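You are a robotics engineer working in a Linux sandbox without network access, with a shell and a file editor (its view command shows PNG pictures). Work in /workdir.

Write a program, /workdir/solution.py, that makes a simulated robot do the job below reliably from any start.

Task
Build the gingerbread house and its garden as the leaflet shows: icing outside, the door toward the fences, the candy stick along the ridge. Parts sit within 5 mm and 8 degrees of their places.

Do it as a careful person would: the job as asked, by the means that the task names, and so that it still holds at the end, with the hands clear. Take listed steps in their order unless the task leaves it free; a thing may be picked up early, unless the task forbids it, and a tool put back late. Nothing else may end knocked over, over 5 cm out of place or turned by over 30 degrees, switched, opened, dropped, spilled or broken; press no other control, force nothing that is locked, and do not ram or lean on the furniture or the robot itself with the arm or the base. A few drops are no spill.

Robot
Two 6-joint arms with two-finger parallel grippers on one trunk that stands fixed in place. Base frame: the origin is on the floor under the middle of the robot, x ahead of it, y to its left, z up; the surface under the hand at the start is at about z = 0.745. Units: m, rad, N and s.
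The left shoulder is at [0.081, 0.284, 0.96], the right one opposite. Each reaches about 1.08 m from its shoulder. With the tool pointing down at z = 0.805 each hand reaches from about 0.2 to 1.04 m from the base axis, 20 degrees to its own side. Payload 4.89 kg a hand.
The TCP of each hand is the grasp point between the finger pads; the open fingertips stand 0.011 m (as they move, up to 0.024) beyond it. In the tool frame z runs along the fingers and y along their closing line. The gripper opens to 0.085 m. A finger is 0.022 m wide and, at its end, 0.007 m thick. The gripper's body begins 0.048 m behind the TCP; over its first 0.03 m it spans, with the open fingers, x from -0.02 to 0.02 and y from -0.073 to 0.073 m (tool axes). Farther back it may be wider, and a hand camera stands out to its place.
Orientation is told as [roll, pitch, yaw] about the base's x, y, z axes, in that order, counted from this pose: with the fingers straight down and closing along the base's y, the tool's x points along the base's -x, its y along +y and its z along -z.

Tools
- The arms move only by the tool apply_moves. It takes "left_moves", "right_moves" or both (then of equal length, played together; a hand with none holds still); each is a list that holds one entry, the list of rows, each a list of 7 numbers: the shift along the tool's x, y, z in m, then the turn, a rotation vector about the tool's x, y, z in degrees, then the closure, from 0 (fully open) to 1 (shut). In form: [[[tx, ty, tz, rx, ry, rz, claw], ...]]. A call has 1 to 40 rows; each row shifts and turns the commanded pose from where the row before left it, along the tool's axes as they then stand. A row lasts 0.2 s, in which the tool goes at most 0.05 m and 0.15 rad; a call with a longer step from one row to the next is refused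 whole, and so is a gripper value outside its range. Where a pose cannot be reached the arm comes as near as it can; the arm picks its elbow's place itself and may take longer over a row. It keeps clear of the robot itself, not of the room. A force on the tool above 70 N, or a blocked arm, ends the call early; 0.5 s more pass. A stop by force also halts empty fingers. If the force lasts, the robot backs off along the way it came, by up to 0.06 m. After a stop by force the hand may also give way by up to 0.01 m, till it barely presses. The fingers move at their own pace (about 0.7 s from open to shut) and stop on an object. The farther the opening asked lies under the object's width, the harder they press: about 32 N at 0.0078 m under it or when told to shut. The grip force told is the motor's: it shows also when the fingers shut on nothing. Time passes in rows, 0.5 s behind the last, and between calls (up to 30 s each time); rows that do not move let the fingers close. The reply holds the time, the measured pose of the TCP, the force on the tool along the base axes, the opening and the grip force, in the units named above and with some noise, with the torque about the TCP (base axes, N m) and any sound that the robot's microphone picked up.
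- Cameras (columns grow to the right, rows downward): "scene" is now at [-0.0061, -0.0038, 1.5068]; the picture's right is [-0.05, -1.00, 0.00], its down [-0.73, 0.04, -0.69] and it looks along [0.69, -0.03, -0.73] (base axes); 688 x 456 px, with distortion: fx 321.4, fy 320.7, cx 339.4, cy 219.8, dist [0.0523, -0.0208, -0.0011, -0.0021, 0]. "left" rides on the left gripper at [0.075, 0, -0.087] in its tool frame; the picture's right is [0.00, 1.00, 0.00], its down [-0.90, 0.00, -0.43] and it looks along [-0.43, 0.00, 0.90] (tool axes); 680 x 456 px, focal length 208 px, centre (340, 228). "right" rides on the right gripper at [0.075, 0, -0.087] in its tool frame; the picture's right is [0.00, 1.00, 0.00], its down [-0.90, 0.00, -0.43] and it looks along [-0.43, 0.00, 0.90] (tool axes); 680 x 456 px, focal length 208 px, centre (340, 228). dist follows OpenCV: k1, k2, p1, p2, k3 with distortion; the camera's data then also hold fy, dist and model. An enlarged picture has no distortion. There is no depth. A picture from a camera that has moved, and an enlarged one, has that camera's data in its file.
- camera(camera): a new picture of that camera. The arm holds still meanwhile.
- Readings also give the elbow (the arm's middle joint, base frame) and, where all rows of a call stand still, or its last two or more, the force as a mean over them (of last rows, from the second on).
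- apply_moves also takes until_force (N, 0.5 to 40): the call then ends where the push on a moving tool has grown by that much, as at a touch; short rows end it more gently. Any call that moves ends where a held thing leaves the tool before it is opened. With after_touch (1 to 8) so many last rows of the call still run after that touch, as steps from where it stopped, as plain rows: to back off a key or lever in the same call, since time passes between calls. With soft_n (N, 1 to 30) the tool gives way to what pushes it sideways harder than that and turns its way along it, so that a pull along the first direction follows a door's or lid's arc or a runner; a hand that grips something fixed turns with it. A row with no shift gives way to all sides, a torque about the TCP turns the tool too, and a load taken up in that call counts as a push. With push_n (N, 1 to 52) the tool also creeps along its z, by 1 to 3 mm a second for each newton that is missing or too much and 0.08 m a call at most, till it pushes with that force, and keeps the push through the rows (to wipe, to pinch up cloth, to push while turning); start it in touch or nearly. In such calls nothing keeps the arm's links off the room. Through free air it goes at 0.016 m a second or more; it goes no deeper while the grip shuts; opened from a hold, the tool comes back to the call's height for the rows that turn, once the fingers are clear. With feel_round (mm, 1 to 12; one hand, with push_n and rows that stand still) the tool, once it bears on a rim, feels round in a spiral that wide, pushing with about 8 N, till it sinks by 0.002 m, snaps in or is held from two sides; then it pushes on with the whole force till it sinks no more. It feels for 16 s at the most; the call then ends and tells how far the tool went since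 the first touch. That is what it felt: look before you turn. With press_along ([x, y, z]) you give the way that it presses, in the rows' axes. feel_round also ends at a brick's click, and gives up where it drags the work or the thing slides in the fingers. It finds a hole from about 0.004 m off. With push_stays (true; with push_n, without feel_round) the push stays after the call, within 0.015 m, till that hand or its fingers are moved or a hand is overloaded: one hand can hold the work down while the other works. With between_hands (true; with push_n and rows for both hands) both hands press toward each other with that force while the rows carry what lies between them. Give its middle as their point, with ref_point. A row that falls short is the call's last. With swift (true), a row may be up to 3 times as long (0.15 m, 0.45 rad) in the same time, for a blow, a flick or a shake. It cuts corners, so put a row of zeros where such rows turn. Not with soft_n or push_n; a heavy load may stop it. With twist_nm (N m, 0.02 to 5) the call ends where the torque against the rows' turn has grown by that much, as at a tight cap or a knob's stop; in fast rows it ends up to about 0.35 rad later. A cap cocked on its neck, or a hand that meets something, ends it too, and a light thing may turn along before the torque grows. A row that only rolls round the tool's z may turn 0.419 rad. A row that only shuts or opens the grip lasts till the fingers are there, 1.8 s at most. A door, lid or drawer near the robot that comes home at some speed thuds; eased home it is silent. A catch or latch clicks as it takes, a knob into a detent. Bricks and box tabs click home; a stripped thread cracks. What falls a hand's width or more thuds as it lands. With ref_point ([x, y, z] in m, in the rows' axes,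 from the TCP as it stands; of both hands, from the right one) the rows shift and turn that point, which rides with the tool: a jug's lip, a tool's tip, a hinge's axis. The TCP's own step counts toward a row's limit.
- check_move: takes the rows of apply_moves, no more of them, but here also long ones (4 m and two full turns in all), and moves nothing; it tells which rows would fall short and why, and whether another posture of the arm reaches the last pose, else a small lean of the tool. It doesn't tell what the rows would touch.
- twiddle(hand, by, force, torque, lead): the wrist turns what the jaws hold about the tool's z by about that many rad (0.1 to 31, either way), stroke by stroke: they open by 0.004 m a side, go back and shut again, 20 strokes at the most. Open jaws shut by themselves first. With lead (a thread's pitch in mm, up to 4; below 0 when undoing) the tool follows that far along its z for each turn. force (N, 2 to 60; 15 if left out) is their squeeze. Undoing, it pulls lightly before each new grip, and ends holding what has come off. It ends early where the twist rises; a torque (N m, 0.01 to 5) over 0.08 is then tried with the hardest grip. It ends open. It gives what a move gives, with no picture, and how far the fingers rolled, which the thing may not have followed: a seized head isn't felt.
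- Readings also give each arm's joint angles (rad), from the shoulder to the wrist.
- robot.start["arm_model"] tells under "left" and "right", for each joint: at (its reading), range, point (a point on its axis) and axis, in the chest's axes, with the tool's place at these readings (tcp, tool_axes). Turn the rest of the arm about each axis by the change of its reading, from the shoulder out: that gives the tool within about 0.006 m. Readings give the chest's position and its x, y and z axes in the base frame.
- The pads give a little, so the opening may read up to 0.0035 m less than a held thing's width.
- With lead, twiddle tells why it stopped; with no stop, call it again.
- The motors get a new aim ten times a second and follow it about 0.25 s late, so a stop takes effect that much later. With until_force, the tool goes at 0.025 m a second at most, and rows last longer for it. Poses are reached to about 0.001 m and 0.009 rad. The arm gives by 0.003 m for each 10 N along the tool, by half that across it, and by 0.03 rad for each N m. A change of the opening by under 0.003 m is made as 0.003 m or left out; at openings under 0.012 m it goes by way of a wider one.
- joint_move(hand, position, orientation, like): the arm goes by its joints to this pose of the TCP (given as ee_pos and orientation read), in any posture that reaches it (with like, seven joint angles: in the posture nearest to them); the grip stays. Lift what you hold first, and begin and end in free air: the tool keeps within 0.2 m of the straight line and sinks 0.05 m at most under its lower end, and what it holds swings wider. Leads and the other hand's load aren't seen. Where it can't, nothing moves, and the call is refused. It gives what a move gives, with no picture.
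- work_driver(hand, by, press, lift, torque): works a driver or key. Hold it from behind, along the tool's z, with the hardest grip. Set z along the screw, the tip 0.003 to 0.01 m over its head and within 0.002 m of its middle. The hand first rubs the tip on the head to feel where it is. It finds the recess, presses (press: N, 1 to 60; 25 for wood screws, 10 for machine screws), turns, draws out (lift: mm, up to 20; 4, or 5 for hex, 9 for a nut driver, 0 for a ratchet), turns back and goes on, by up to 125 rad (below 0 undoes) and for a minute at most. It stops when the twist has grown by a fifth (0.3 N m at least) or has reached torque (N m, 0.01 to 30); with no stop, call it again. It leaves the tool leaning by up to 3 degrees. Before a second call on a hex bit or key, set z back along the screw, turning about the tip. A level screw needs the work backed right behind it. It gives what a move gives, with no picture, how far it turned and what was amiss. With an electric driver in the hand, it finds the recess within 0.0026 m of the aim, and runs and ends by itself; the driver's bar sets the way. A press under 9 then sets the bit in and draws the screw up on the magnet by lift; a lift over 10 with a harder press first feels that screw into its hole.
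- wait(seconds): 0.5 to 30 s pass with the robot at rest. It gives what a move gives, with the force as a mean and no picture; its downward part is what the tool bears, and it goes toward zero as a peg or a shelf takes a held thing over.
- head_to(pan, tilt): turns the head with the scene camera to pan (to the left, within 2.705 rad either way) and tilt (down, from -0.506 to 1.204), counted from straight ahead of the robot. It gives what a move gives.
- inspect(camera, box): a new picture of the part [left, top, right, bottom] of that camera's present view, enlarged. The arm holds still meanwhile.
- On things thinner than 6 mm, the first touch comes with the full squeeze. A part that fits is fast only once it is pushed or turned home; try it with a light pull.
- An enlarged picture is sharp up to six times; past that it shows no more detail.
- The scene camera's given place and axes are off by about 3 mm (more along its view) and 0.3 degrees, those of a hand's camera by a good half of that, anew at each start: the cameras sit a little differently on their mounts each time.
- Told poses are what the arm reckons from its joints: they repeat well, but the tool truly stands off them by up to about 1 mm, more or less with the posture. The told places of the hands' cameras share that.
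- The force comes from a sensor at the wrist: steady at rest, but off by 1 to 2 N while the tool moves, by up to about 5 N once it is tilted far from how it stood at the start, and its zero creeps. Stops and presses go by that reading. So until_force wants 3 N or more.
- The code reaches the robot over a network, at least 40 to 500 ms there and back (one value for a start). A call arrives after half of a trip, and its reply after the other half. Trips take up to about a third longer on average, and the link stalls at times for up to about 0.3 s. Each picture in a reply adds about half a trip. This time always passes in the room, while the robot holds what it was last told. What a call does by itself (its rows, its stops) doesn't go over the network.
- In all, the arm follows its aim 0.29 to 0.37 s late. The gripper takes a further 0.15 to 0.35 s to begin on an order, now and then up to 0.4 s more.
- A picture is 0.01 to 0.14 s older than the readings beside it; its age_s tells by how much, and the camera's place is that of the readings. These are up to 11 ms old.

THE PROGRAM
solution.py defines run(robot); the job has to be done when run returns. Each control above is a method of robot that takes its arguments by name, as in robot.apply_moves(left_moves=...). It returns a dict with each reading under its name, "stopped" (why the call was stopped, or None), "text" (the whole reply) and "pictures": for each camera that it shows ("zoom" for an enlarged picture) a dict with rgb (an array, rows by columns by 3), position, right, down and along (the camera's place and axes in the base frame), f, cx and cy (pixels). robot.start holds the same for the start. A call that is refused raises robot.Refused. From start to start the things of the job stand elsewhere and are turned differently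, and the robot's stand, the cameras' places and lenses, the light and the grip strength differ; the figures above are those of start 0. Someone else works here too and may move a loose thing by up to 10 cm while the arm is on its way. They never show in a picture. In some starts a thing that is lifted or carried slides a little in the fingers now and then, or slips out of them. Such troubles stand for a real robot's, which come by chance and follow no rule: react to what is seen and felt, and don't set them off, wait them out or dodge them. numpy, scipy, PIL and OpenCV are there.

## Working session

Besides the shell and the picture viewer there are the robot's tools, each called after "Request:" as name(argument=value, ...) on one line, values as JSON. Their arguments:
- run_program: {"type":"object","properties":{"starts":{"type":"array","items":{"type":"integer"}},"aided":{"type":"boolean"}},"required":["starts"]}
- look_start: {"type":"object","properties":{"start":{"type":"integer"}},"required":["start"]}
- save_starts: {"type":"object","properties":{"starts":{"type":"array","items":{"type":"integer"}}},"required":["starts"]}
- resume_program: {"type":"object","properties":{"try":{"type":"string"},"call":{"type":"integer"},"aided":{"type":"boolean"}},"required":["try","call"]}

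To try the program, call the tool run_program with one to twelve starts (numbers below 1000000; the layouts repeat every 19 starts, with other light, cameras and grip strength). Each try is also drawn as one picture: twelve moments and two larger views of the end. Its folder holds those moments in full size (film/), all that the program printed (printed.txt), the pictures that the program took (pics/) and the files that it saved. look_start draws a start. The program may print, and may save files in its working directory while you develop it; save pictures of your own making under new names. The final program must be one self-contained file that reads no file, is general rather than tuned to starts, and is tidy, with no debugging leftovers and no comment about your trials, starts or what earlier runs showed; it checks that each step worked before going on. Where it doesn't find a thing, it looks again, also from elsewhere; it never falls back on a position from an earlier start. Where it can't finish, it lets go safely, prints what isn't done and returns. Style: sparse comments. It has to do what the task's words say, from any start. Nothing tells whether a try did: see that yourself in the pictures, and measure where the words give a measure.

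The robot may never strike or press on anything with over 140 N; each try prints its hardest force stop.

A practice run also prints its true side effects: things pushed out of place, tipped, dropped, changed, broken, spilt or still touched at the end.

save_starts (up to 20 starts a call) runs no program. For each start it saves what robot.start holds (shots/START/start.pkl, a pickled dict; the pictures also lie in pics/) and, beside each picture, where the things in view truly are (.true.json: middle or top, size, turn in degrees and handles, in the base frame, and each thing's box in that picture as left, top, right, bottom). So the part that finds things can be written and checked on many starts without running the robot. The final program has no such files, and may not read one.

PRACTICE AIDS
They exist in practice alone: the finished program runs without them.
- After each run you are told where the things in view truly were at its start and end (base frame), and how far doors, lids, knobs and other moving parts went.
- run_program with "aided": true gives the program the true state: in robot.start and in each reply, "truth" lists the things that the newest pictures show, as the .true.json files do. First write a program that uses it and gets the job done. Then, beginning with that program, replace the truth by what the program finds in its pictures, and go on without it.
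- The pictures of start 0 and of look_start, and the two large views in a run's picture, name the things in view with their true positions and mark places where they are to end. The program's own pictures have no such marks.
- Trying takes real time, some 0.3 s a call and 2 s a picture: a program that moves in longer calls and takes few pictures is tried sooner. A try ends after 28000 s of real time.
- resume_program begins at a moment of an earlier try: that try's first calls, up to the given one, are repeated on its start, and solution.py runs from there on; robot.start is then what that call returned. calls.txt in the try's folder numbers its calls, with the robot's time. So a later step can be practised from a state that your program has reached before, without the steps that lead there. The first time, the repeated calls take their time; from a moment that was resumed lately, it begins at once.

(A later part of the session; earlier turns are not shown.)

```bash
cd /workdir; cat dev/src/c_vision.py
```

```text
# ---------------------------------------------------------------- fitting shapes to pictures

def slack(mm, deg):
    """Expected error of a pose: along and about its three axes."""
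    return np.r_[np.broadcast_to(mm, 3) * MM, np.broadcast_to(deg, 3) * DEG]


class View:
    """One picture, with the parts of the robot that stood in its way."""

    def __init__(self, picture, camera):
        axes = np.array([picture["right"], picture["down"], picture["along"]]).T
        self.told = frame(Rotation.from_matrix(axes).as_matrix(), picture["position"])
        self.camera, self.pose, self.error = camera, self.told @ camera.pose, slack(0.25, 0.04)
        self.f, self.centre = picture["f"], np.array([picture["cx"], picture["cy"]]) - 0.5
        self.rgb = cv2.GaussianBlur(np.asarray(picture["rgb"], np.float32) / camera.cast, (0, 0), 0.8)
        self.size = np.array(self.rgb.shape[1::-1])
        self.hands, self.balls, self.closed = [], np.zeros((0, 4)), {}

    def project(self, points):
        q = carry(inv(self.pose), points)
        return self.centre + self.f * q[..., :2] / np.maximum(q[..., 2:], 1e-3)

    def rays(self, uv):
        uv = np.asarray(uv, float)
        return unit(np.append((uv - self.centre) / self.f, np.ones_like(uv[..., :1]), -1)) @ self.pose[:3, :3].T

    def at_height(self, uv, z):
        d, eye = self.rays(uv), self.pose[:3, 3]
        return eye + d * (z - eye[2]) / np.minimum(d[..., 2:], -1e-3)

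    def shows(self, uv, margin=2):
        return ((uv > margin) & (uv < self.size - 1 - margin)).all(-1)

    def colours(self, uv):
        grid = np.asarray(uv, np.float32).reshape(len(uv), -1, 2)
        found = cv2.remap(self.rgb, grid, None, cv2.INTER_LINEAR, borderMode=cv2.BORDER_REPLICATE)
        return found.reshape(*uv.shape[:-1], 3)

    def pixels_per_mm(self, point):
        return self.f * MM / np.linalg.norm(point - self.pose[:3, 3])

    def gingerbread(self, point):
        """The picture's brownness, with the icing of things as far off as the point filled in."""
        size = 2 * int(np.clip(3.5 * self.pixels_per_mm(point), 2, 12)) + 1
        if size not in self.closed:
            self.closed[size] = cv2.morphologyEx(brownness(self.rgb).astype(np.float32), cv2.MORPH_CLOSE, disc(size))
        return self.closed[size]

    def covered_by(self, bodies):
        covered = np.zeros(self.rgb.shape[:2], np.uint8)
        for body in [*bodies, *self.hands]:
            tris = carry(body.pose, body.shape.tris)
            tris = tris[(carry(inv(self.pose), tris)[..., 2] > 0.01).all(1)]
            for triangle in self.project(tris).round().astype(np.int32):
                cv2.fillConvexPoly(covered, triangle, 1)
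        return cv2.dilate(covered, np.ones((5, 5))) > 0

    def sees(self, points, blockers):
        eye = self.pose[:3, 3]
        seen = self.shows(self.project(points), 3) & ((points - eye) @ self.pose[:3, 2] > 0.02)
        seen[seen] = ~hidden(eye, points[seen], [*blockers, *self.hands], self.balls)
        return seen


def disc(pixels):
    return cv2.getStructuringElement(cv2.MORPH_ELLIPSE, (int(pixels) | 1,) * 2)


def brownness(rgb):
    """1 for gingerbread, -0.6 for the table, whose brown is paler but deepens in the shade, -1 for all else."""
    r, g, b = np.moveaxis(np.log(rgb + 4), -1, 0)
    depth = r - g + 0.15 * (np.maximum(r, 4.4) - 5.1)
    return np.where((r - g > 0.2) & (r - g < 0.95) & (g - b > 0.25), np.clip((depth - 0.35) / 0.05, -0.6, 1), -1)


def has_colour(rgb, colour):
    r, g, b = np.moveaxis(np.log(rgb + 4), -1, 0)
    rg, gb = r - g, g - b
    if colour == "red":
        return (rg > 0.62) & (gb < 0.28)
    if colour == "green":
        return (rg < -0.22) & (gb > 0.18)
    if colour == "brown":
        return brownness(rgb) > 0
    if colour == "pink":
        return (rg > 0.17) & (gb < 0.3 * rg) & (r > np.log(70))
    if colour == "blue":
        return (rg + gb < 0) & (rg > -0.3)
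    return (abs(rg) < 0.17) & (abs(gb) < 0.19) & (g > np.log(70))


class Body:
    """A shape at a pose, with the error that the pose may have about a pivot in its own frame."""

    def __init__(self, shape, pose, error=slack(0, 0), pivot=None):
        self.shape, self.pose, self.error = shape, pose, error
        self.pivot = np.eye(4) if pivot is None else pivot
        self.score, self.count, self.spread = 0.0, 0, error

    @property
    def middle(self):
        return carry(self.pose, self.shape.middle)

    @property
    def corners(self):
        return carry(self.pose, self.shape.corners)


def hidden(eye, points, bodies, balls=np.zeros((0, 4))):
    rays = points - eye
    ranges, centres = np.linalg.norm(rays, axis=1), balls[:, :3] - eye
    nearest = np.clip(unit(rays) @ centres.T, 0, ranges[:, None])[..., None] * unit(rays)[:, None]
    out = (np.linalg.norm(nearest - centres, axis=2) < balls[:, 3]).any(1)
    for body in bodies:
        middle = body.middle - eye
        near = np.flatnonzero(~out & (np.linalg.norm(np.cross(rays, middle), axis=1) < body.shape.radius * ranges))
        if len(near):
            tris = carry(body.pose, body.shape.tris) - eye
            tris = tris[np.einsum("ij,ij->i", body.shape.facing @ body.pose[:3, :3].T, tris[:, 0]) < -1e-5]
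            tris = tris[abs(np.linalg.det(tris)) > 1e-14]
            w = np.einsum("nk,tkj->jnt", rays[near], np.linalg.inv(tris), optimize=True)
            out[near] = ((w.min(0) >= 0) & (w.sum(0) > 1 + 0.8 * MM / ranges[near, None])).any(1)
    return out


def edge_samples(view, body, blockers, spacing):
    """Points on the body's edges that the view shows, their normals in the picture, and tones."""
    eye = carry(inv(body.pose), view.pose[:3, 3])
    a, b, n1, n2, inward, tone, flags = body.shape.edges.transpose(1, 0, 2)
    sight = unit(eye - (a + b) / 2)
    f1, f2 = (n1 * sight).sum(1), (n2 * sight).sum(1)
    outline = f1 * f2 < 0
    crease = (np.minimum(f1, f2) > 0.12) & (flags[:, :2].any(1))
    ends = np.stack([carry(body.pose, a), carry(body.pose, b)])
    length = np.linalg.norm(np.diff(view.project(ends), axis=0)[0], axis=1)
    ahead = (carry(inv(view.pose), ends)[..., 2] > 0.02).all(0)
    count = np.where((outline | crease) & ahead & (length > 2.5), np.clip(length / spacing, 1, 80).round(), 0)
    e = np.repeat(np.arange(len(a)), count.astype(int))
    t = (np.arange(len(e)) - np.searchsorted(e, e) + 0.5) / count[e]
    local = a[e] + t[:, None] * (b - a)[e]
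    keep = view.sees(carry(body.pose, local), blockers)
    e, local = e[keep], local[keep]

    # A rounded edge shows where the line of sight grazes it, or at the middle of its rounding.
    out = unit(n1 + n2)[e]
    graze = unit(np.cross((b - a)[e], eye - local))
    graze *= np.sign((graze * out).sum(1))[:, None]
    depth = 1 / np.maximum((out * n1[e]).sum(1), 0.7)
    local = local + flags[e, 2:] * (np.where(outline[e, None], graze, out) - out * depth[:, None])

    uv = view.project(carry(body.pose, local))
    along = unit(view.project(carry(body.pose, local + 1e-4 * unit(b - a)[e])) - uv)
    normal = np.c_[-along[:, 1], along[:, 0]]
    side = view.project(carry(body.pose, local + 1e-4 * unit(inward[e]))) - uv
    normal *= np.where((normal * side).sum(1) < 0, -1, 1)[:, None]
    return carry(body.pose, local), uv, normal, tone[e] * (outline[e] | (flags[e, 0] > 0))[:, None]


def edge_strength(view, uv, normal, tone, reach):
    """How strongly the picture changes across each sample's edge, from -reach to reach pixels."""
    steps = np.arange(-reach - 1, reach + 2)[None, :, None]
    along = np.c_[normal[:, 1], -normal[:, 0]][:, None]
    lanes = [view.colours(uv[:, None] + steps * normal[:, None] + k * along) for k in (-1.5, 0, 1.5)]
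    profile = sum(lanes) / 3
    change = (profile[:, 2:] - profile[:, :-2]) / 2
    strength = np.linalg.norm(change, axis=2)
    strength -= 0.7 * np.linalg.norm(lanes[2] - lanes[0], axis=2)[:, 1:-1] / 3
    agree = (unit(change) * unit(tone)[:, None]).sum(2)
    strength *= np.where(tone.any(1)[:, None], np.clip(0.4 + 3 * agree, 0, 1), 1)
    return np.maximum(strength, 0)


def edge_peaks(strength):
    """Offsets and weights (0 to 1) of the local maxima; the weight is 0 where there is none."""
    lo, mid, hi = strength[:, :-2], strength[:, 1:-1], strength[:, 2:]
    curve = np.minimum(lo - 2 * mid + hi, -1e-6)
    offset = np.arange(mid.shape[1]) - mid.shape[1] // 2 + np.clip((lo - hi) / (2 * curve), -0.5, 0.5)
    return offset, ((mid >= lo) & (mid > hi)) * np.clip((mid - 1.5) / (mid + 6), 0, 1)


def pixel_rates(view, points, normal, pivot):
    """Pixels along the normals per unit twist of the points about the pivot."""
    q = carry(inv(view.pose), points)
    g = np.c_[normal, -(normal * q[:, :2]).sum(1) / q[:, 2]] * (view.f / q[:, 2:])
    g = g @ view.pose[:3, :3].T @ pivot[:3, :3]
    return np.c_[g, np.cross(carry(inv(pivot), points), g)]


def moved(pose, pivot, twist):
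    return pivot @ to_pose(twist) @ inv(pivot) @ pose


def search(views, body, blockers):
    """The twist within the body's error at which its edges meet the pictures' edges best."""
    tables = []
    for view in views:
        points, uv, normal, tone = edge_samples(view, body, [body, *blockers], 7)
        if len(uv) > 5:
            pick = np.linspace(0, len(uv) - 1, min(len(uv), 350)).astype(int)
            rates = pixel_rates(view, points[pick], normal[pick], body.pose @ body.pivot) * body.error
            span = np.percentile(np.linalg.norm(rates, axis=1), 80)
            reach = int(np.clip(2.5 * span, 4, 90))
            weights = edge_peaks(edge_strength(view, uv[pick], normal[pick], tone[pick], reach + 1))[1]
            tables.append((rates, np.pad(weights, ((0, 0), (1, 1))), span))
    if not tables:
        return np.zeros(6)
    rng = np.random.default_rng(0)
    tries = rng.normal(size=(4000, 6))
    for scale in (0.3, 0.2, 0.12, 0.07, 0.04):
        score, total = 0, 0
        for rates, weights, span in tables:
            width = max(1, int(round(span * scale)))
            table = sum(maximum_filter1d(weights, 2 * w + 1, axis=1) for w in (width, width // 2))
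            table[:, [0, -1]] = table.mean()
            index = np.clip((tries @ rates.T).round().astype(int) + table.shape[1] // 2, 0, table.shape[1] - 1)
            score = score + table[np.arange(len(table)), index].sum(1)
            total += len(table)
        best = tries[np.argsort(0.004 * (tries ** 2).sum(1) - score / total)[:60]]
        tries = np.vstack([best, np.repeat(best, 25, 0) + scale * rng.normal(size=(1500, 6))])
    return best[0] * body.error


def refine(views, bodies, blockers=(), cameras=(), start=(), widths=(2.5, 1.6, 1.0, 0.8)):
    """Moves the bodies, the views and the cameras' mounts, each within its error, till the edges agree."""
    things = [*bodies, *cameras, *views]
    span = {thing: slice(6 * k, 6 * k + 6) for k, thing in enumerate(things)}
    starts = {thing: thing.pose for thing in things}
    pivots = {**starts, **{body: body.pose @ body.pivot for body in bodies}}
    error = np.concatenate([thing.error for thing in things]) + 1e-9
    x = np.r_[start, np.zeros(len(error) - len(start))]
    info = np.diag(error ** -2)

    def place():
        for thing in things:
            thing.pose = moved(starts[thing], pivots[thing], x[span[thing]])
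        for view in views:
            if view.camera in cameras:
                view.pose = view.pose @ to_pose(x[span[view.camera]])

    for width in widths:
        place()
        rows = []
        for view in views:
            for k, body in enumerate(bodies):
                points, uv, normal, tone = edge_samples(view, body, [*bodies, *blockers], 5)
                if len(uv):
                    rates = np.zeros((len(uv), len(x)))
                    rates[:, span[body]] = pixel_rates(view, points, normal, pivots[body])
                    rates[:, span[view]] = -pixel_rates(view, points, normal, pivots[view])
                    if view.camera in cameras:
                        rates[:, span[view.camera]] = rates[:, span[view]]
                    grain = np.hypot(0.8, 0.2 * MM * view.f / np.linalg.norm(points - view.pose[:3, 3], axis=1))
                    peaks = edge_peaks(edge_strength(view, uv, normal, tone, int(5 * width) + 2))
                    rows.append((rates, *peaks, grain, np.full(len(uv), k)))
        if not rows:
            break
        rates, offset, weight, grain, owner = (np.concatenate(column) for column in zip(*rows))
        step = np.zeros(len(x))
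        for _ in range(8):
            miss = (offset - (rates @ step)[:, None]) / grain[:, None]
            match = weight * np.exp(-0.5 * (miss / width) ** 2)
            pick = np.arange(len(match)), match.argmax(1)
            w = match[pick] / (2 * grain) ** 2
            info = rates.T @ (rates * w[:, None]) + np.diag(error ** -2)
            pull = rates.T @ (w * offset[pick]) - x / error ** 2
            step = error * np.linalg.solve(info * np.outer(error, error), pull * error)
        x += step
        agree = (weight > 0.12) & (abs(miss) < 1.3)
        for k, body in enumerate(bodies):
            body.count = int((owner == k).sum())
            body.score = agree[owner == k].any(1).sum() / max(body.count, 8)
    place()
    spread = error * np.sqrt(np.diag(np.linalg.inv(info * np.outer(error, error))))
    for body in bodies:
        body.spread = spread[span[body]]


def locate(views, body, blockers=()):
    """Fits one body, leaving the views where they are."""
    fixed = [copy(view) for view in views]
    for view in fixed:
        view.error = slack(0.1, 0.015)
    refine(fixed, [body], blockers, start=search(views, body, blockers))
    return body


def colour_match(views, body, blockers=()):
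    """The share of the body's visible surface that has its colour, averaged over its colours."""
    local, owner = body.shape.surface
    pick = np.random.default_rng(0).permutation(len(local))[:900]
    points, owner = carry(body.pose, local[pick]), owner[pick]
    facing, colours = body.shape.facing[owner] @ body.pose[:3, :3].T, body.shape.colours[owner]
    hits = {}
    for view in views:
        seen = (facing * unit(view.pose[:3, 3] - points)).sum(1) > 0.25
        seen[seen] = view.sees(points[seen], [body, *blockers])
        for colour in set(colours[seen]):
            uv = view.project(points[seen & (colours == colour)])
            if colour == "brown":
                found = view.gingerbread(body.middle)[tuple(uv.round().astype(int).T[::-1])] > -0.2
            else:
                found = has_colour(view.colours(uv), colour)
            hits.setdefault(colour, []).extend(found)
    shares = [np.mean(found) for found in hits.values() if len(found) > 3]
    return np.mean(shares) if shares else 0.0


def silhouette_poses(views, shape, point, known, ground):
    """Poses near a point, turned any way, in which a shape covers most of the gingerbread that is not known."""
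    rng = np.random.default_rng(0)
    layers = []
    for view in views:
        layer = view.gingerbread(point) * ~view.covered_by(known)
        layers.append(np.pad(cv2.GaussianBlur(layer, (0, 0), view.pixels_per_mm(point)), 1))

    def worth(turns, middles, samples):
        local, owner = shape.surface
        pick, R = rng.permutation(len(local))[:samples], turns.as_matrix()
        points = (local[pick] - shape.middle) @ R.transpose(0, 2, 1) + middles[:, None]
        sunk = np.clip((ground(points) - points[..., 2]) / (3 * MM), 0, 1)
        total = -0.5 * sunk.mean(1)
        for view, layer in zip(views, layers):
            u, v = np.clip(view.project(points).round().astype(int) + 1, 0, view.size + 1).transpose(2, 0, 1)
            shown = np.maximum(unit(view.pose[:3, 3] - point) @ R @ shape.facing[owner[pick]].T, 0)
            total += (layer[v, u] * shown * (1 - sunk)).mean(1) / len(views)
        return total

    turns, middles = Rotation.random(8000, random_state=0), point + rng.normal(size=(8000, 3)) * 0.01
    values = worth(turns, middles, 120)
    for scale in 0.8 ** np.arange(12):
        parent = np.repeat(np.argsort(-values)[:int(16 + 90 * scale ** 2)], 30)
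        steps = rng.normal(size=(len(parent), 6)) * slack(4, 10) * scale
        steps[::30] = 0
        turns, middles = Rotation.from_rotvec(steps[:, 3:]) * turns[parent], middles[parent] + steps[:, :3]
        values = worth(turns, middles, int(120 / scale ** 0.7))
        best = values.reshape(-1, 30).argmax(1) + np.arange(0, len(parent), 30)
        turns, middles, values = turns[best], middles[best], values[best]
    return [frame(R, middle) @ shift(-shape.middle) for R, middle in zip(turns.as_matrix(), middles)]


class Camera:
    """Its pose is the correction from where the camera is told to be to where it is."""

    def __init__(self, robot, name, picture, arms):
        self.robot, self.name, self.arms = robot, name, arms
        self.arm = next((arm for arm in arms if arm.name == name), None)
        self.pose, self.cast = np.eye(4), np.ones(3, np.float32)
        self.error = slack((2, 2, 2.5), 0.2) if self.arm else slack((3, 3, 5), 0.3)
        self.whole = View(picture, self)
        self.mount = inv(self.arm.pose) @ self.whole.told if self.arm else None

    def balance(self, views, base):
        """Scales the colours so that the base's top is the same white for every camera."""
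        top = carry(base.pose, np.mgrid[-0.11:0.11:0.01, -0.09:0.09:0.01, 0.01:0.011].reshape(3, -1).T)
        rgb = np.vstack([view.colours(view.project(top))[view.sees(top, [])] for view in views])
        cast = np.percentile(rgb, 65, axis=0).astype(np.float32) / 215
        self.cast = self.cast * cast
        for view in views:
            view.rgb /= cast

    def look(self, points):
        """An enlarged picture that takes in the points."""
        if self.arm:
            self.whole.pose = self.arm.pose @ self.mount
        size = self.whole.size
        uv = np.clip(self.whole.project(points), 0, size)
        half = np.clip(max(np.ptp(uv, axis=0) / size) * 0.53, 1 / 12, 0.5) * size
        centre = np.clip((uv.min(0) + uv.max(0)) / 2, half, size - half)
        box = [int(round(side)) for side in (*(centre - half), *(centre + half))]
        picture = self.robot.inspect(camera=self.name, box=box)["pictures"]["zoom"]
        view = View(picture, self)
        view.hands = [Body(gripper_shape(round(arm.width / 0.004) * 0.004, arm is not self.arm), arm.pose)
                      for arm in self.arms]
        view.balls = np.vstack([arm.balls(arm.pose) for arm in self.arms if arm is not self.arm])
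        return view
```

```bash
cd /workdir; cat dev/src/e_world.py
```

```text
# ---------------------------------------------------------------- what stands where

CELL = 4 * MM
GRID = np.stack(np.meshgrid(np.arange(0.3, 1.15, CELL), np.arange(-0.8, 0.7, CELL)), -1)
COUNTS = {kind: sum(kind == other for other, _ in SLOTS["base"]) for kind, _ in SLOTS["base"]}
ICED = {"gable": (26, 14, 80), "side": (34, 14, 50), "roof": (30, -58, 58)}
HEAD_OVER_HEELS = at(0, 0, 55) @ turn(Y, np.pi)

# The colours that give loose parts away; for each, the least width of a blob and its least and most area in mm.
GIVEAWAYS = [("roof", "green"), ("lollipop", "red"), ("candy", "pink")] + [(kind, "brown") for kind in (*OUTLINES, "roof")]
BLOBS = {"red": (2.5, 90, 700), "green": (2.5, 70, 600), "pink": (1, 40, 700), "brown": (4, 200, 12000)}


def plan_view(views, z):
    points = np.dstack([GRID, np.full(GRID.shape[:2], z)])
    rgb = np.zeros(points.shape, np.float32)
    for view in views:
        uv = view.project(points)
        rgb[view.shows(uv)] = view.colours(uv)[view.shows(uv)]
    return rgb


def matches(layer, patches, yaws, count):
    """The best places of a pattern of rectangles (x0, x1, y0, y1, weight) in a plan view."""
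    half = int(max(np.hypot(max(-x0, x1), max(-y0, y1)) for x0, x1, y0, y1, _ in patches) * MM / CELL)
    padded = np.pad(layer.astype(np.float32), half)
    cells = np.stack(np.meshgrid(*[np.arange(-half, half + 1) * CELL / MM] * 2), -1)
    scores = []
    for yaw in yaws:
        x, y = np.moveaxis(cells @ turn(Z, yaw * DEG)[:2, :2], -1, 0)
        pattern = np.zeros(x.shape, np.float32)
        for x0, x1, y0, y1, weight in patches:
            pattern[(x > x0) & (x < x1) & (y > y0) & (y < y1)] = weight
        scores.append(cv2.matchTemplate(padded, pattern / pattern[pattern > 0].sum(), cv2.TM_CCORR))
    best, which, found = np.max(scores, 0), np.argmax(scores, 0), []
    for _ in range(count):
        k = np.unravel_index(best.argmax(), best.shape)
        found.append(shift(*GRID[k], FLOOR) @ turn(Z, yaws[which[k]] * DEG))
        best[np.linalg.norm(GRID - GRID[k], axis=2) < 0.2] = -np.inf
    return found


def around(centre, radius, low, high):
    return np.array([(centre[0] + x, centre[1] + y, z) for x in (-radius, radius) for y in (-radius, radius)
                     for z in (low, high)])


def level(T):
    return shift(*T[:2, 3], FLOOR) @ turn(Z, yaw_of(T))


def likenesses(kind, pose):
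    """The poses in which a part looks the same as at this one."""
    yaws = {"lollipop": range(0, 360, 15), "gable": (0,), "side": (0,)}.get(kind, (0, 180))
    rolls = (0, -25, 25) if kind == "candy" else (0,)
    return [pose @ at(0, 0, 0, yaw) @ turn(Y, roll * DEG) for yaw in yaws for roll in rolls]


class Part(Body):
    """Its board is the one that it stands in; its goal is the leaflet's place that it fills."""

    def __init__(self, kind, pose, board=None):
        super().__init__(SHAPES[kind], pose)
        self.kind, self.board, self.goal = kind, board, None
        self.mark, self.match, self.studied, self.plain = None, 0.0, False, kind in ICED

    def expect(self, mm, deg):
        """Sets the error of the pose about the part's middle; round parts have none about their axis."""
        self.error = slack(mm, deg) * {"lollipop": (1, 1, 1, 1, 1, 0), "candy": (1, 1, 1, 1, 0, 1)}.get(self.kind, 1)
        self.pivot = shift(0, 0, HEAD_AT) if self.kind == "lollipop" else shift(self.shape.middle)
        return self

    def fit(self, views, blockers):
        locate(views, self, blockers)
        self.match = colour_match(views, self, blockers)
        return self.score + self.match

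    def refit(self, views, blockers, errors):
        """Fits within ever wider errors; a wider one has to do clearly better."""
        start, best = self.pose, None
        for error in errors:
            trial = copy(self)
            trial.pose, trial.error = start, error
            trial.fit(views, blockers)
            note('     try', fmt(inv(start) @ trial.pose), round(trial.score, 2), round(trial.match, 2), trial.count)  # DEV
            if best is None or trial.score + trial.match / 3 > best.score + best.match / 3 + 0.04:
                best = trial
        vars(self).update(vars(best))
        return self.seen

    def fit_slot(self, views, blockers):
        """Fits a part that sits in its slot, or has been knocked askew in it."""
        if self.kind in ("roof", "candy"):
            errors = [((0.7, 3, 0.7), 0.8), ((1.5, 9, 1.2), 2)]
        elif self.kind == "lollipop":
            errors = [((0.5, 0.35, 0.2), 2)]
        else:
            errors = [((0.5, 0.35, 0.2), (1.2, 0.3, 0.5)), ((0.8, 0.7, 0.4), (6, 2, 1.5))]
        errors = [self.expect(*error).error for error in errors]
        if self.kind not in ("roof", "candy"):
            self.pivot = shift(0, 0, 0.005)
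        return self.refit(views, blockers, errors)

    @property
    def seen(self):
        return bool(self.score > 0.72 and self.count > 40 or self.score > 0.45 and self.score + self.match > 1.05)

    def sits_at(self, pose):
        if self.kind in ("lollipop", "candy"):
            axis = 2 if self.kind == "lollipop" else 1
            angle = np.arccos(min(abs(pose[:3, axis] @ self.pose[:3, axis]), 1))
        else:
            angle = min(gap(self.pose, T)[1] for T in likenesses(self.kind, pose))
        return np.linalg.norm(carry(pose, self.shape.middle) - self.middle) < 3.3 * MM and angle < 6 * DEG

    def read_icing(self, views, blockers):
        """Turns the pose to have the icing upright on the right face, and tells the door from the window."""
        (width, low, high), plate = ICED[self.kind], plate_of(self.kind)
        x, z = np.mgrid[-width:width, low:high].reshape(2, -1)
        faces = {}
        for y in (-4, 4):
            points = carry(self.pose @ plate, np.c_[x, np.full(len(x), y), z] * MM)
            shown = [(view, view.sees(points, [self, *blockers])) for view in views
                     if y * unit(view.pose[:3, 3] - self.middle) @ (self.pose @ plate)[:3, 1] > 1]
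            if sum(seen.sum() for _, seen in shown) > 0.35 * len(x):
                rgb = np.vstack([view.colours(view.project(points))[seen] for view, seen in shown])
                icing = rgb[:, 2] > 1.6 * np.median(rgb[:, 2]) + 8
                faces[y] = icing.mean(), rgb, np.concatenate([z[seen] for _, seen in shown])[icing]
                note('icing', self.kind, y, len(rgb), round(faces[y][0], 3), has_colour(rgb, "red").sum(), has_colour(rgb, "green").sum(), icing.any() and round(faces[y][2].mean(), 1))  # DEV
        if not faces:
            return
        y = max(faces, key=lambda y: faces[y][0])
        share, rgb, heights = faces[y]
        if (y > 0) == (share > 0.1):
            self.pose = self.pose @ plate @ at(0, 0, 0, 180) @ inv(plate)
        self.plain = share <= 0.1
        if self.kind == "side":
            self.mark = "windows"
            if not self.plain and heights.mean() < 27.5:
                self.pose = self.pose @ HEAD_OVER_HEELS
        elif self.kind == "gable" and not self.plain:
            red, green = (has_colour(rgb, colour).sum() for colour in ("red", "green"))
            self.mark = "door" if red > green + 3 else "window" if green > red + 3 else None
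            self.plain = not self.mark


class World:
    def __init__(self):
        self.boards, self.leaflet, self.parts, self.last_seen, self.dismissed = {}, None, [], {}, []

    def others(self, part=None):
        return [body for body in (*self.parts, *self.boards.values()) if body is not part]

    def missing(self, kind):
        return COUNTS[kind] - sum(part.kind == kind for part in self.parts)

    def forget(self, part):
        self.parts.remove(part)
        self.last_seen[part.kind] = part.pose

    def strays(self):
        """The parts that are on the base but not in their places."""
        base = self.boards["base"]
        return [part for part in self.parts
                if not part.goal and (abs(carry(inv(base.pose), part.middle)) < base.shape.half + Z).all()]

    def unfilled(self, steps=STEPS):
        return [goal for goal in chain(*steps) if all(part.goal is not goal for part in self.parts)]

    def open_goals(self):
        """What is left of the first step that is not done."""
        return next(filter(None, (self.unfilled([step]) for step in STEPS)), [])

    def move_board(self, board, before):
        for part in self.parts:
            if part.board is board:
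                part.pose = board.pose @ inv(before) @ part.pose

    def track(self, views, board, mm, watching=()):
        """Refits a board near its known place, and sets the watching views by it; tells whether it is there."""
        before, blockers = board.pose, self.others(board)
        trial = Body(board.shape, level(before), slack((mm, mm, 0.5), (0.1, 0.1, mm * 0.3)))
        score = locate(views, trial, blockers).score
        for view in watching:
            seen = locate([view], Body(board.shape, trial.pose, slack((3, 3, 0.7), (0.05, 0.05, 0.2))), blockers)
            view.pose = trial.pose @ inv(seen.pose) @ view.pose
        refine([*views, *watching], [trial], blockers, widths=(1.6, 1.0, 0.8))
        note('  board', fmt(inv(before) @ trial.pose), round(trial.score, 2), trial.count, *[fmt(inv(v.told @ v.camera.pose) @ v.pose)[[0, 1, 3, 4]] for v in watching])  # DEV
        there = max(score, trial.score) > 0.66
        if there:
            board.pose = trial.pose
            self.move_board(board, before)
        return there

    def find_boards(self, views, names):
        rgb = plan_view(views, FLOOR + 0.004)
        bright = rgb[..., 1] > 0.75 * np.percentile(rgb[..., 1], 98.5)
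        white, blue = has_colour(rgb, "white"), has_colour(rgb, "blue") & ~bright
        for name in names:
            if name == "base":
                pattern = [(-145, 145, -120, 120, -1.5), (-127, 127, -102, 102, 1)]
                places = matches(white & bright, pattern, np.arange(0, 180, 3), 2)
            else:
                pattern = [(-145, 145, -150, 150, -1.5), (-127, 127, -132, 132, 1)]
                places = matches(blue, pattern + [(*rail, -1) for rail in RAILS[name]], np.arange(0, 360, 3), 3)
            fits = [Body(SHAPES[name], T @ at(0, 0, 0, yaw), slack((6, 6, 3 * (not self.parts)), (0, 0, 1.5)))
                    for T in places for yaw in (0, 180)]
            board = self.boards.get(name)
            standing = [(part.shape, inv(board.pose) @ part.pose) for part in self.parts if board and part.board is board]
            if not self.parts and name != "base":
                standing = [(SHAPES[kind], place) for kind, place in SLOTS[name] if kind in OUTLINES]
            for fit in fits:
                locate(views[1:], fit, [Body(shape, fit.pose @ place) for shape, place in standing])
            best = max(fits, key=lambda fit: fit.score * min(fit.count / 200, 1))
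            note('board', name, fmt(best.pose), np.array([f.score for f in fits]))  # DEV
            if best.score < 0.55:
                raise Trouble(f"the {name} was not found")
            board = self.boards.setdefault(name, best)
            before, board.pose = board.pose, best.pose
            self.move_board(board, before)
        place, = matches(white, [(-240, 240, -25, 50, -1), (-215, 215, 0, 50, 1)], np.arange(-135, -44, 3), 1)
        self.leaflet = locate(views[:1], Body(SHAPES["leaflet"], place, slack((10, 8, 0), (0, 0, 2))))
        note('leaflet', fmt(self.leaflet.pose), self.leaflet.score)  # DEV

    def spots(self, views, colour):
        """Blobs of a colour that no known part accounts for, the largest first."""
        (thinnest, least, most), found = BLOBS[colour], []
        for view in views:
            scale = view.pixels_per_mm(view.at_height(view.centre, TABLE))
            mask = (has_colour(view.rgb, colour) & ~view.covered_by([*self.parts, self.leaflet])).astype(np.uint8)
            mask = cv2.morphologyEx(mask, cv2.MORPH_OPEN, disc(thinnest * scale))
            count, labels = cv2.connectedComponents(cv2.dilate(mask, disc((22 if colour == "pink" else 10) * scale)))
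            for label in range(1, count):
                pixels = np.argwhere((labels == label) & (mask > 0))[:, ::-1]
                area, point = len(pixels) / scale ** 2, view.at_height(pixels.mean(0), FLOOR + 0.01)
                point = view.at_height(pixels.mean(0), self.ground(point[None])[0] + (0.016 if colour == "green" else 0.01))
                if least < area < most and 0.44 < point[0] < 1.05 and abs(point[1]) < 0.7:
                    found.append((area, view, point))
        return [(view, point) for _, view, point in sorted(found, key=lambda spot: -spot[0])]

    def ground(self, points):
        """The height of the table, or of a board on it, under each point."""
        height = np.full(points.shape[:-1], TABLE)
        for board in self.boards.values():
            local = carry(inv(board.pose), points)
            for place, half in board.shape.boxes if (abs(local[..., :2]) < 0.14).all(-1).any() else ():
                over = (abs(local[..., 0] - place[0, 3]) < half[0]) & (abs(local[..., 1] - place[1, 3]) < half[1])
                height[over] = np.maximum(height[over], FLOOR + place[2, 3] + half[2])
        return height

    def guesses(self, kind, colour, views, point, known):
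        """Poses that a loose part may have whose blob is at a point."""
        if colour == "brown":
            poses, error = silhouette_poses(views, SHAPES[kind], point, known, self.ground), (1.5, 3)
        else:
            lying, error = {
                "lollipop": (turn(Y, 94 * DEG) @ shift(0, 0, -HEAD_AT), (2.5, 7)),
                "roof": (at(0, 0, -16), ((2, 2, 1.5), (2, 2, 4))),
                "candy": (np.eye(4), ((3, 14, 4), (4, 0, 5)))}[kind]
            pitches = (0, -30, -60, 25) if kind == "lollipop" and len(views) > 1 else (0,)
            yaws = range(0, 360, 20) if kind == "lollipop" else range(0, 180, 10)
            poses = [shift(point) @ turn(Z, yaw * DEG) @ turn(Y, pitch * DEG) @ lying for yaw in yaws for pitch in pitches]
        return [Part(kind, pose).expect(*error) for pose in poses]

    def rethink(self, part, views):
        """Fits a part afresh that has been fitted poorly."""
        colour = {"lollipop": "red", "candy": "pink"}.get(part.kind, "brown")
        known, blockers = [other for other in self.parts if other is not part], self.others(part)
        guesses = self.guesses(part.kind, colour, views, (part.pose @ part.pivot)[:3, 3], known)
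        best = max(guesses, key=lambda guess: guess.fit(views, blockers))
        best.refit(views, blockers, [best.expect(*error).error for error in ((1, 1.5), (3.5, 6))])
        note('  rethink', part.kind, round(part.score, 2), round(part.match, 2), '->', round(best.score, 2), round(best.match, 2), fmt(inv(part.pose) @ best.pose))  # DEV
        if best.score + best.match > part.score + part.match + 0.05:
            part.pose, part.score, part.match, part.count = best.pose, best.score, best.match, best.count
            part.plain = part.kind in ICED

    def review(self, views, held):
        """Forgets the parts that are gone, and notices what has shifted on top of the house."""
        self.dismissed = []
        for part in [part for part in self.parts if part not in held]:
            trial, on_top = Part(part.kind, part.pose), part.goal and part.kind in ("roof", "candy")
            errors = [trial.expect(*error).error for error in ((1, 1), (4, 5))[:2 if on_top else 1]]
            trial.refit(views, self.others(part), errors)
            note('still', part.kind, round(trial.score, 2), round(trial.match, 2), trial.count)  # DEV
            part.studied = part.studied and not part.plain
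            if trial.count > 25 and (trial.score + trial.match < 0.6 if part.goal else not trial.seen):
                self.forget(part)
            elif on_top and trial.seen and not trial.sits_at(part.pose):
                part.pose, part.board, part.studied = trial.pose, None, False

    def find_parts(self, views):
        """Adds the parts that the views show and that are not known yet: in slots, then loose ones."""
        for name in ("rack", "tray", "base"):
            board = self.boards[name]
            guesses = [Part(kind, board.pose @ place, board) for kind, place in SLOTS[name] + LEDGES * (name == "base")
                       if all(gap(part.pose, board.pose @ place)[0] > 0.01 for part in self.parts)]
            for part in sorted(guesses, key=lambda part: part.middle[0]):
                if self.missing(part.kind) > 0:
                    part.fit_slot(views, self.others())
                    note('slot', name, part.kind, round(part.score, 2), round(part.match, 2), part.count)  # DEV
                    self.parts += [part] * part.seen
        for kind, colour in GIVEAWAYS:
            tried = []
            for view, point in self.spots(views, colour) if self.missing(kind) > 0 else ():
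                if (self.missing(kind) > 0 and len(tried) < (5 if colour == "brown" else 12)
                        and all(np.linalg.norm(point - other) > 0.02 for other in tried * (colour == "brown"))
                        and not hidden(view.pose[:3, 3], point[None], self.parts)[0]):
                    tried.append(point)
                    used = views if colour == "brown" else [view]
                    guesses = self.guesses(kind, colour, used, point, self.parts)
                    best = max(guesses, key=lambda part: part.fit(used, self.others()))
                    best.expect(1.5, 3).fit(views, self.others())
                    note('loose', kind, colour, point / MM, best.middle / MM, best.pose[:3, 2], round(best.score, 2), round(best.match, 2), best.count)  # DEV
                    known = any(other.kind == kind and other.sits_at(best.pose) for other in self.dismissed)
                    if best.seen and not known and (colour != "brown" or best.score > 0.58):
                        self.parts.append(best)
        self.sort_out(views)

    def sort_out(self, views):
        """Reads the walls' icing, and notes which of the leaflet's places are filled."""
        for part in self.parts:
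            if part.plain:
                part.read_icing(views, self.others(part))
            if part.plain and part.kind == "side":
                before = self.last_seen.get("side", part.pose)
                part.pose = max(part.pose, part.pose @ HEAD_OVER_HEELS, key=lambda T: T[2, 2] + T[:3, 0] @ before[:3, 0] / 2)
        for part in self.parts:
            if part.kind == "gable" and part.plain:
                taken = [other.mark for other in self.parts if other.kind == "gable" and not other.plain]
                part.mark = {"door": "window", "window": "door"}[taken[0]] if taken else None
            part.goal = next((goal for step in STEPS for goal in step if goal[:2] == (part.kind, part.mark)
                              and part.sits_at(self.boards["base"].pose @ goal[2])), None)
```

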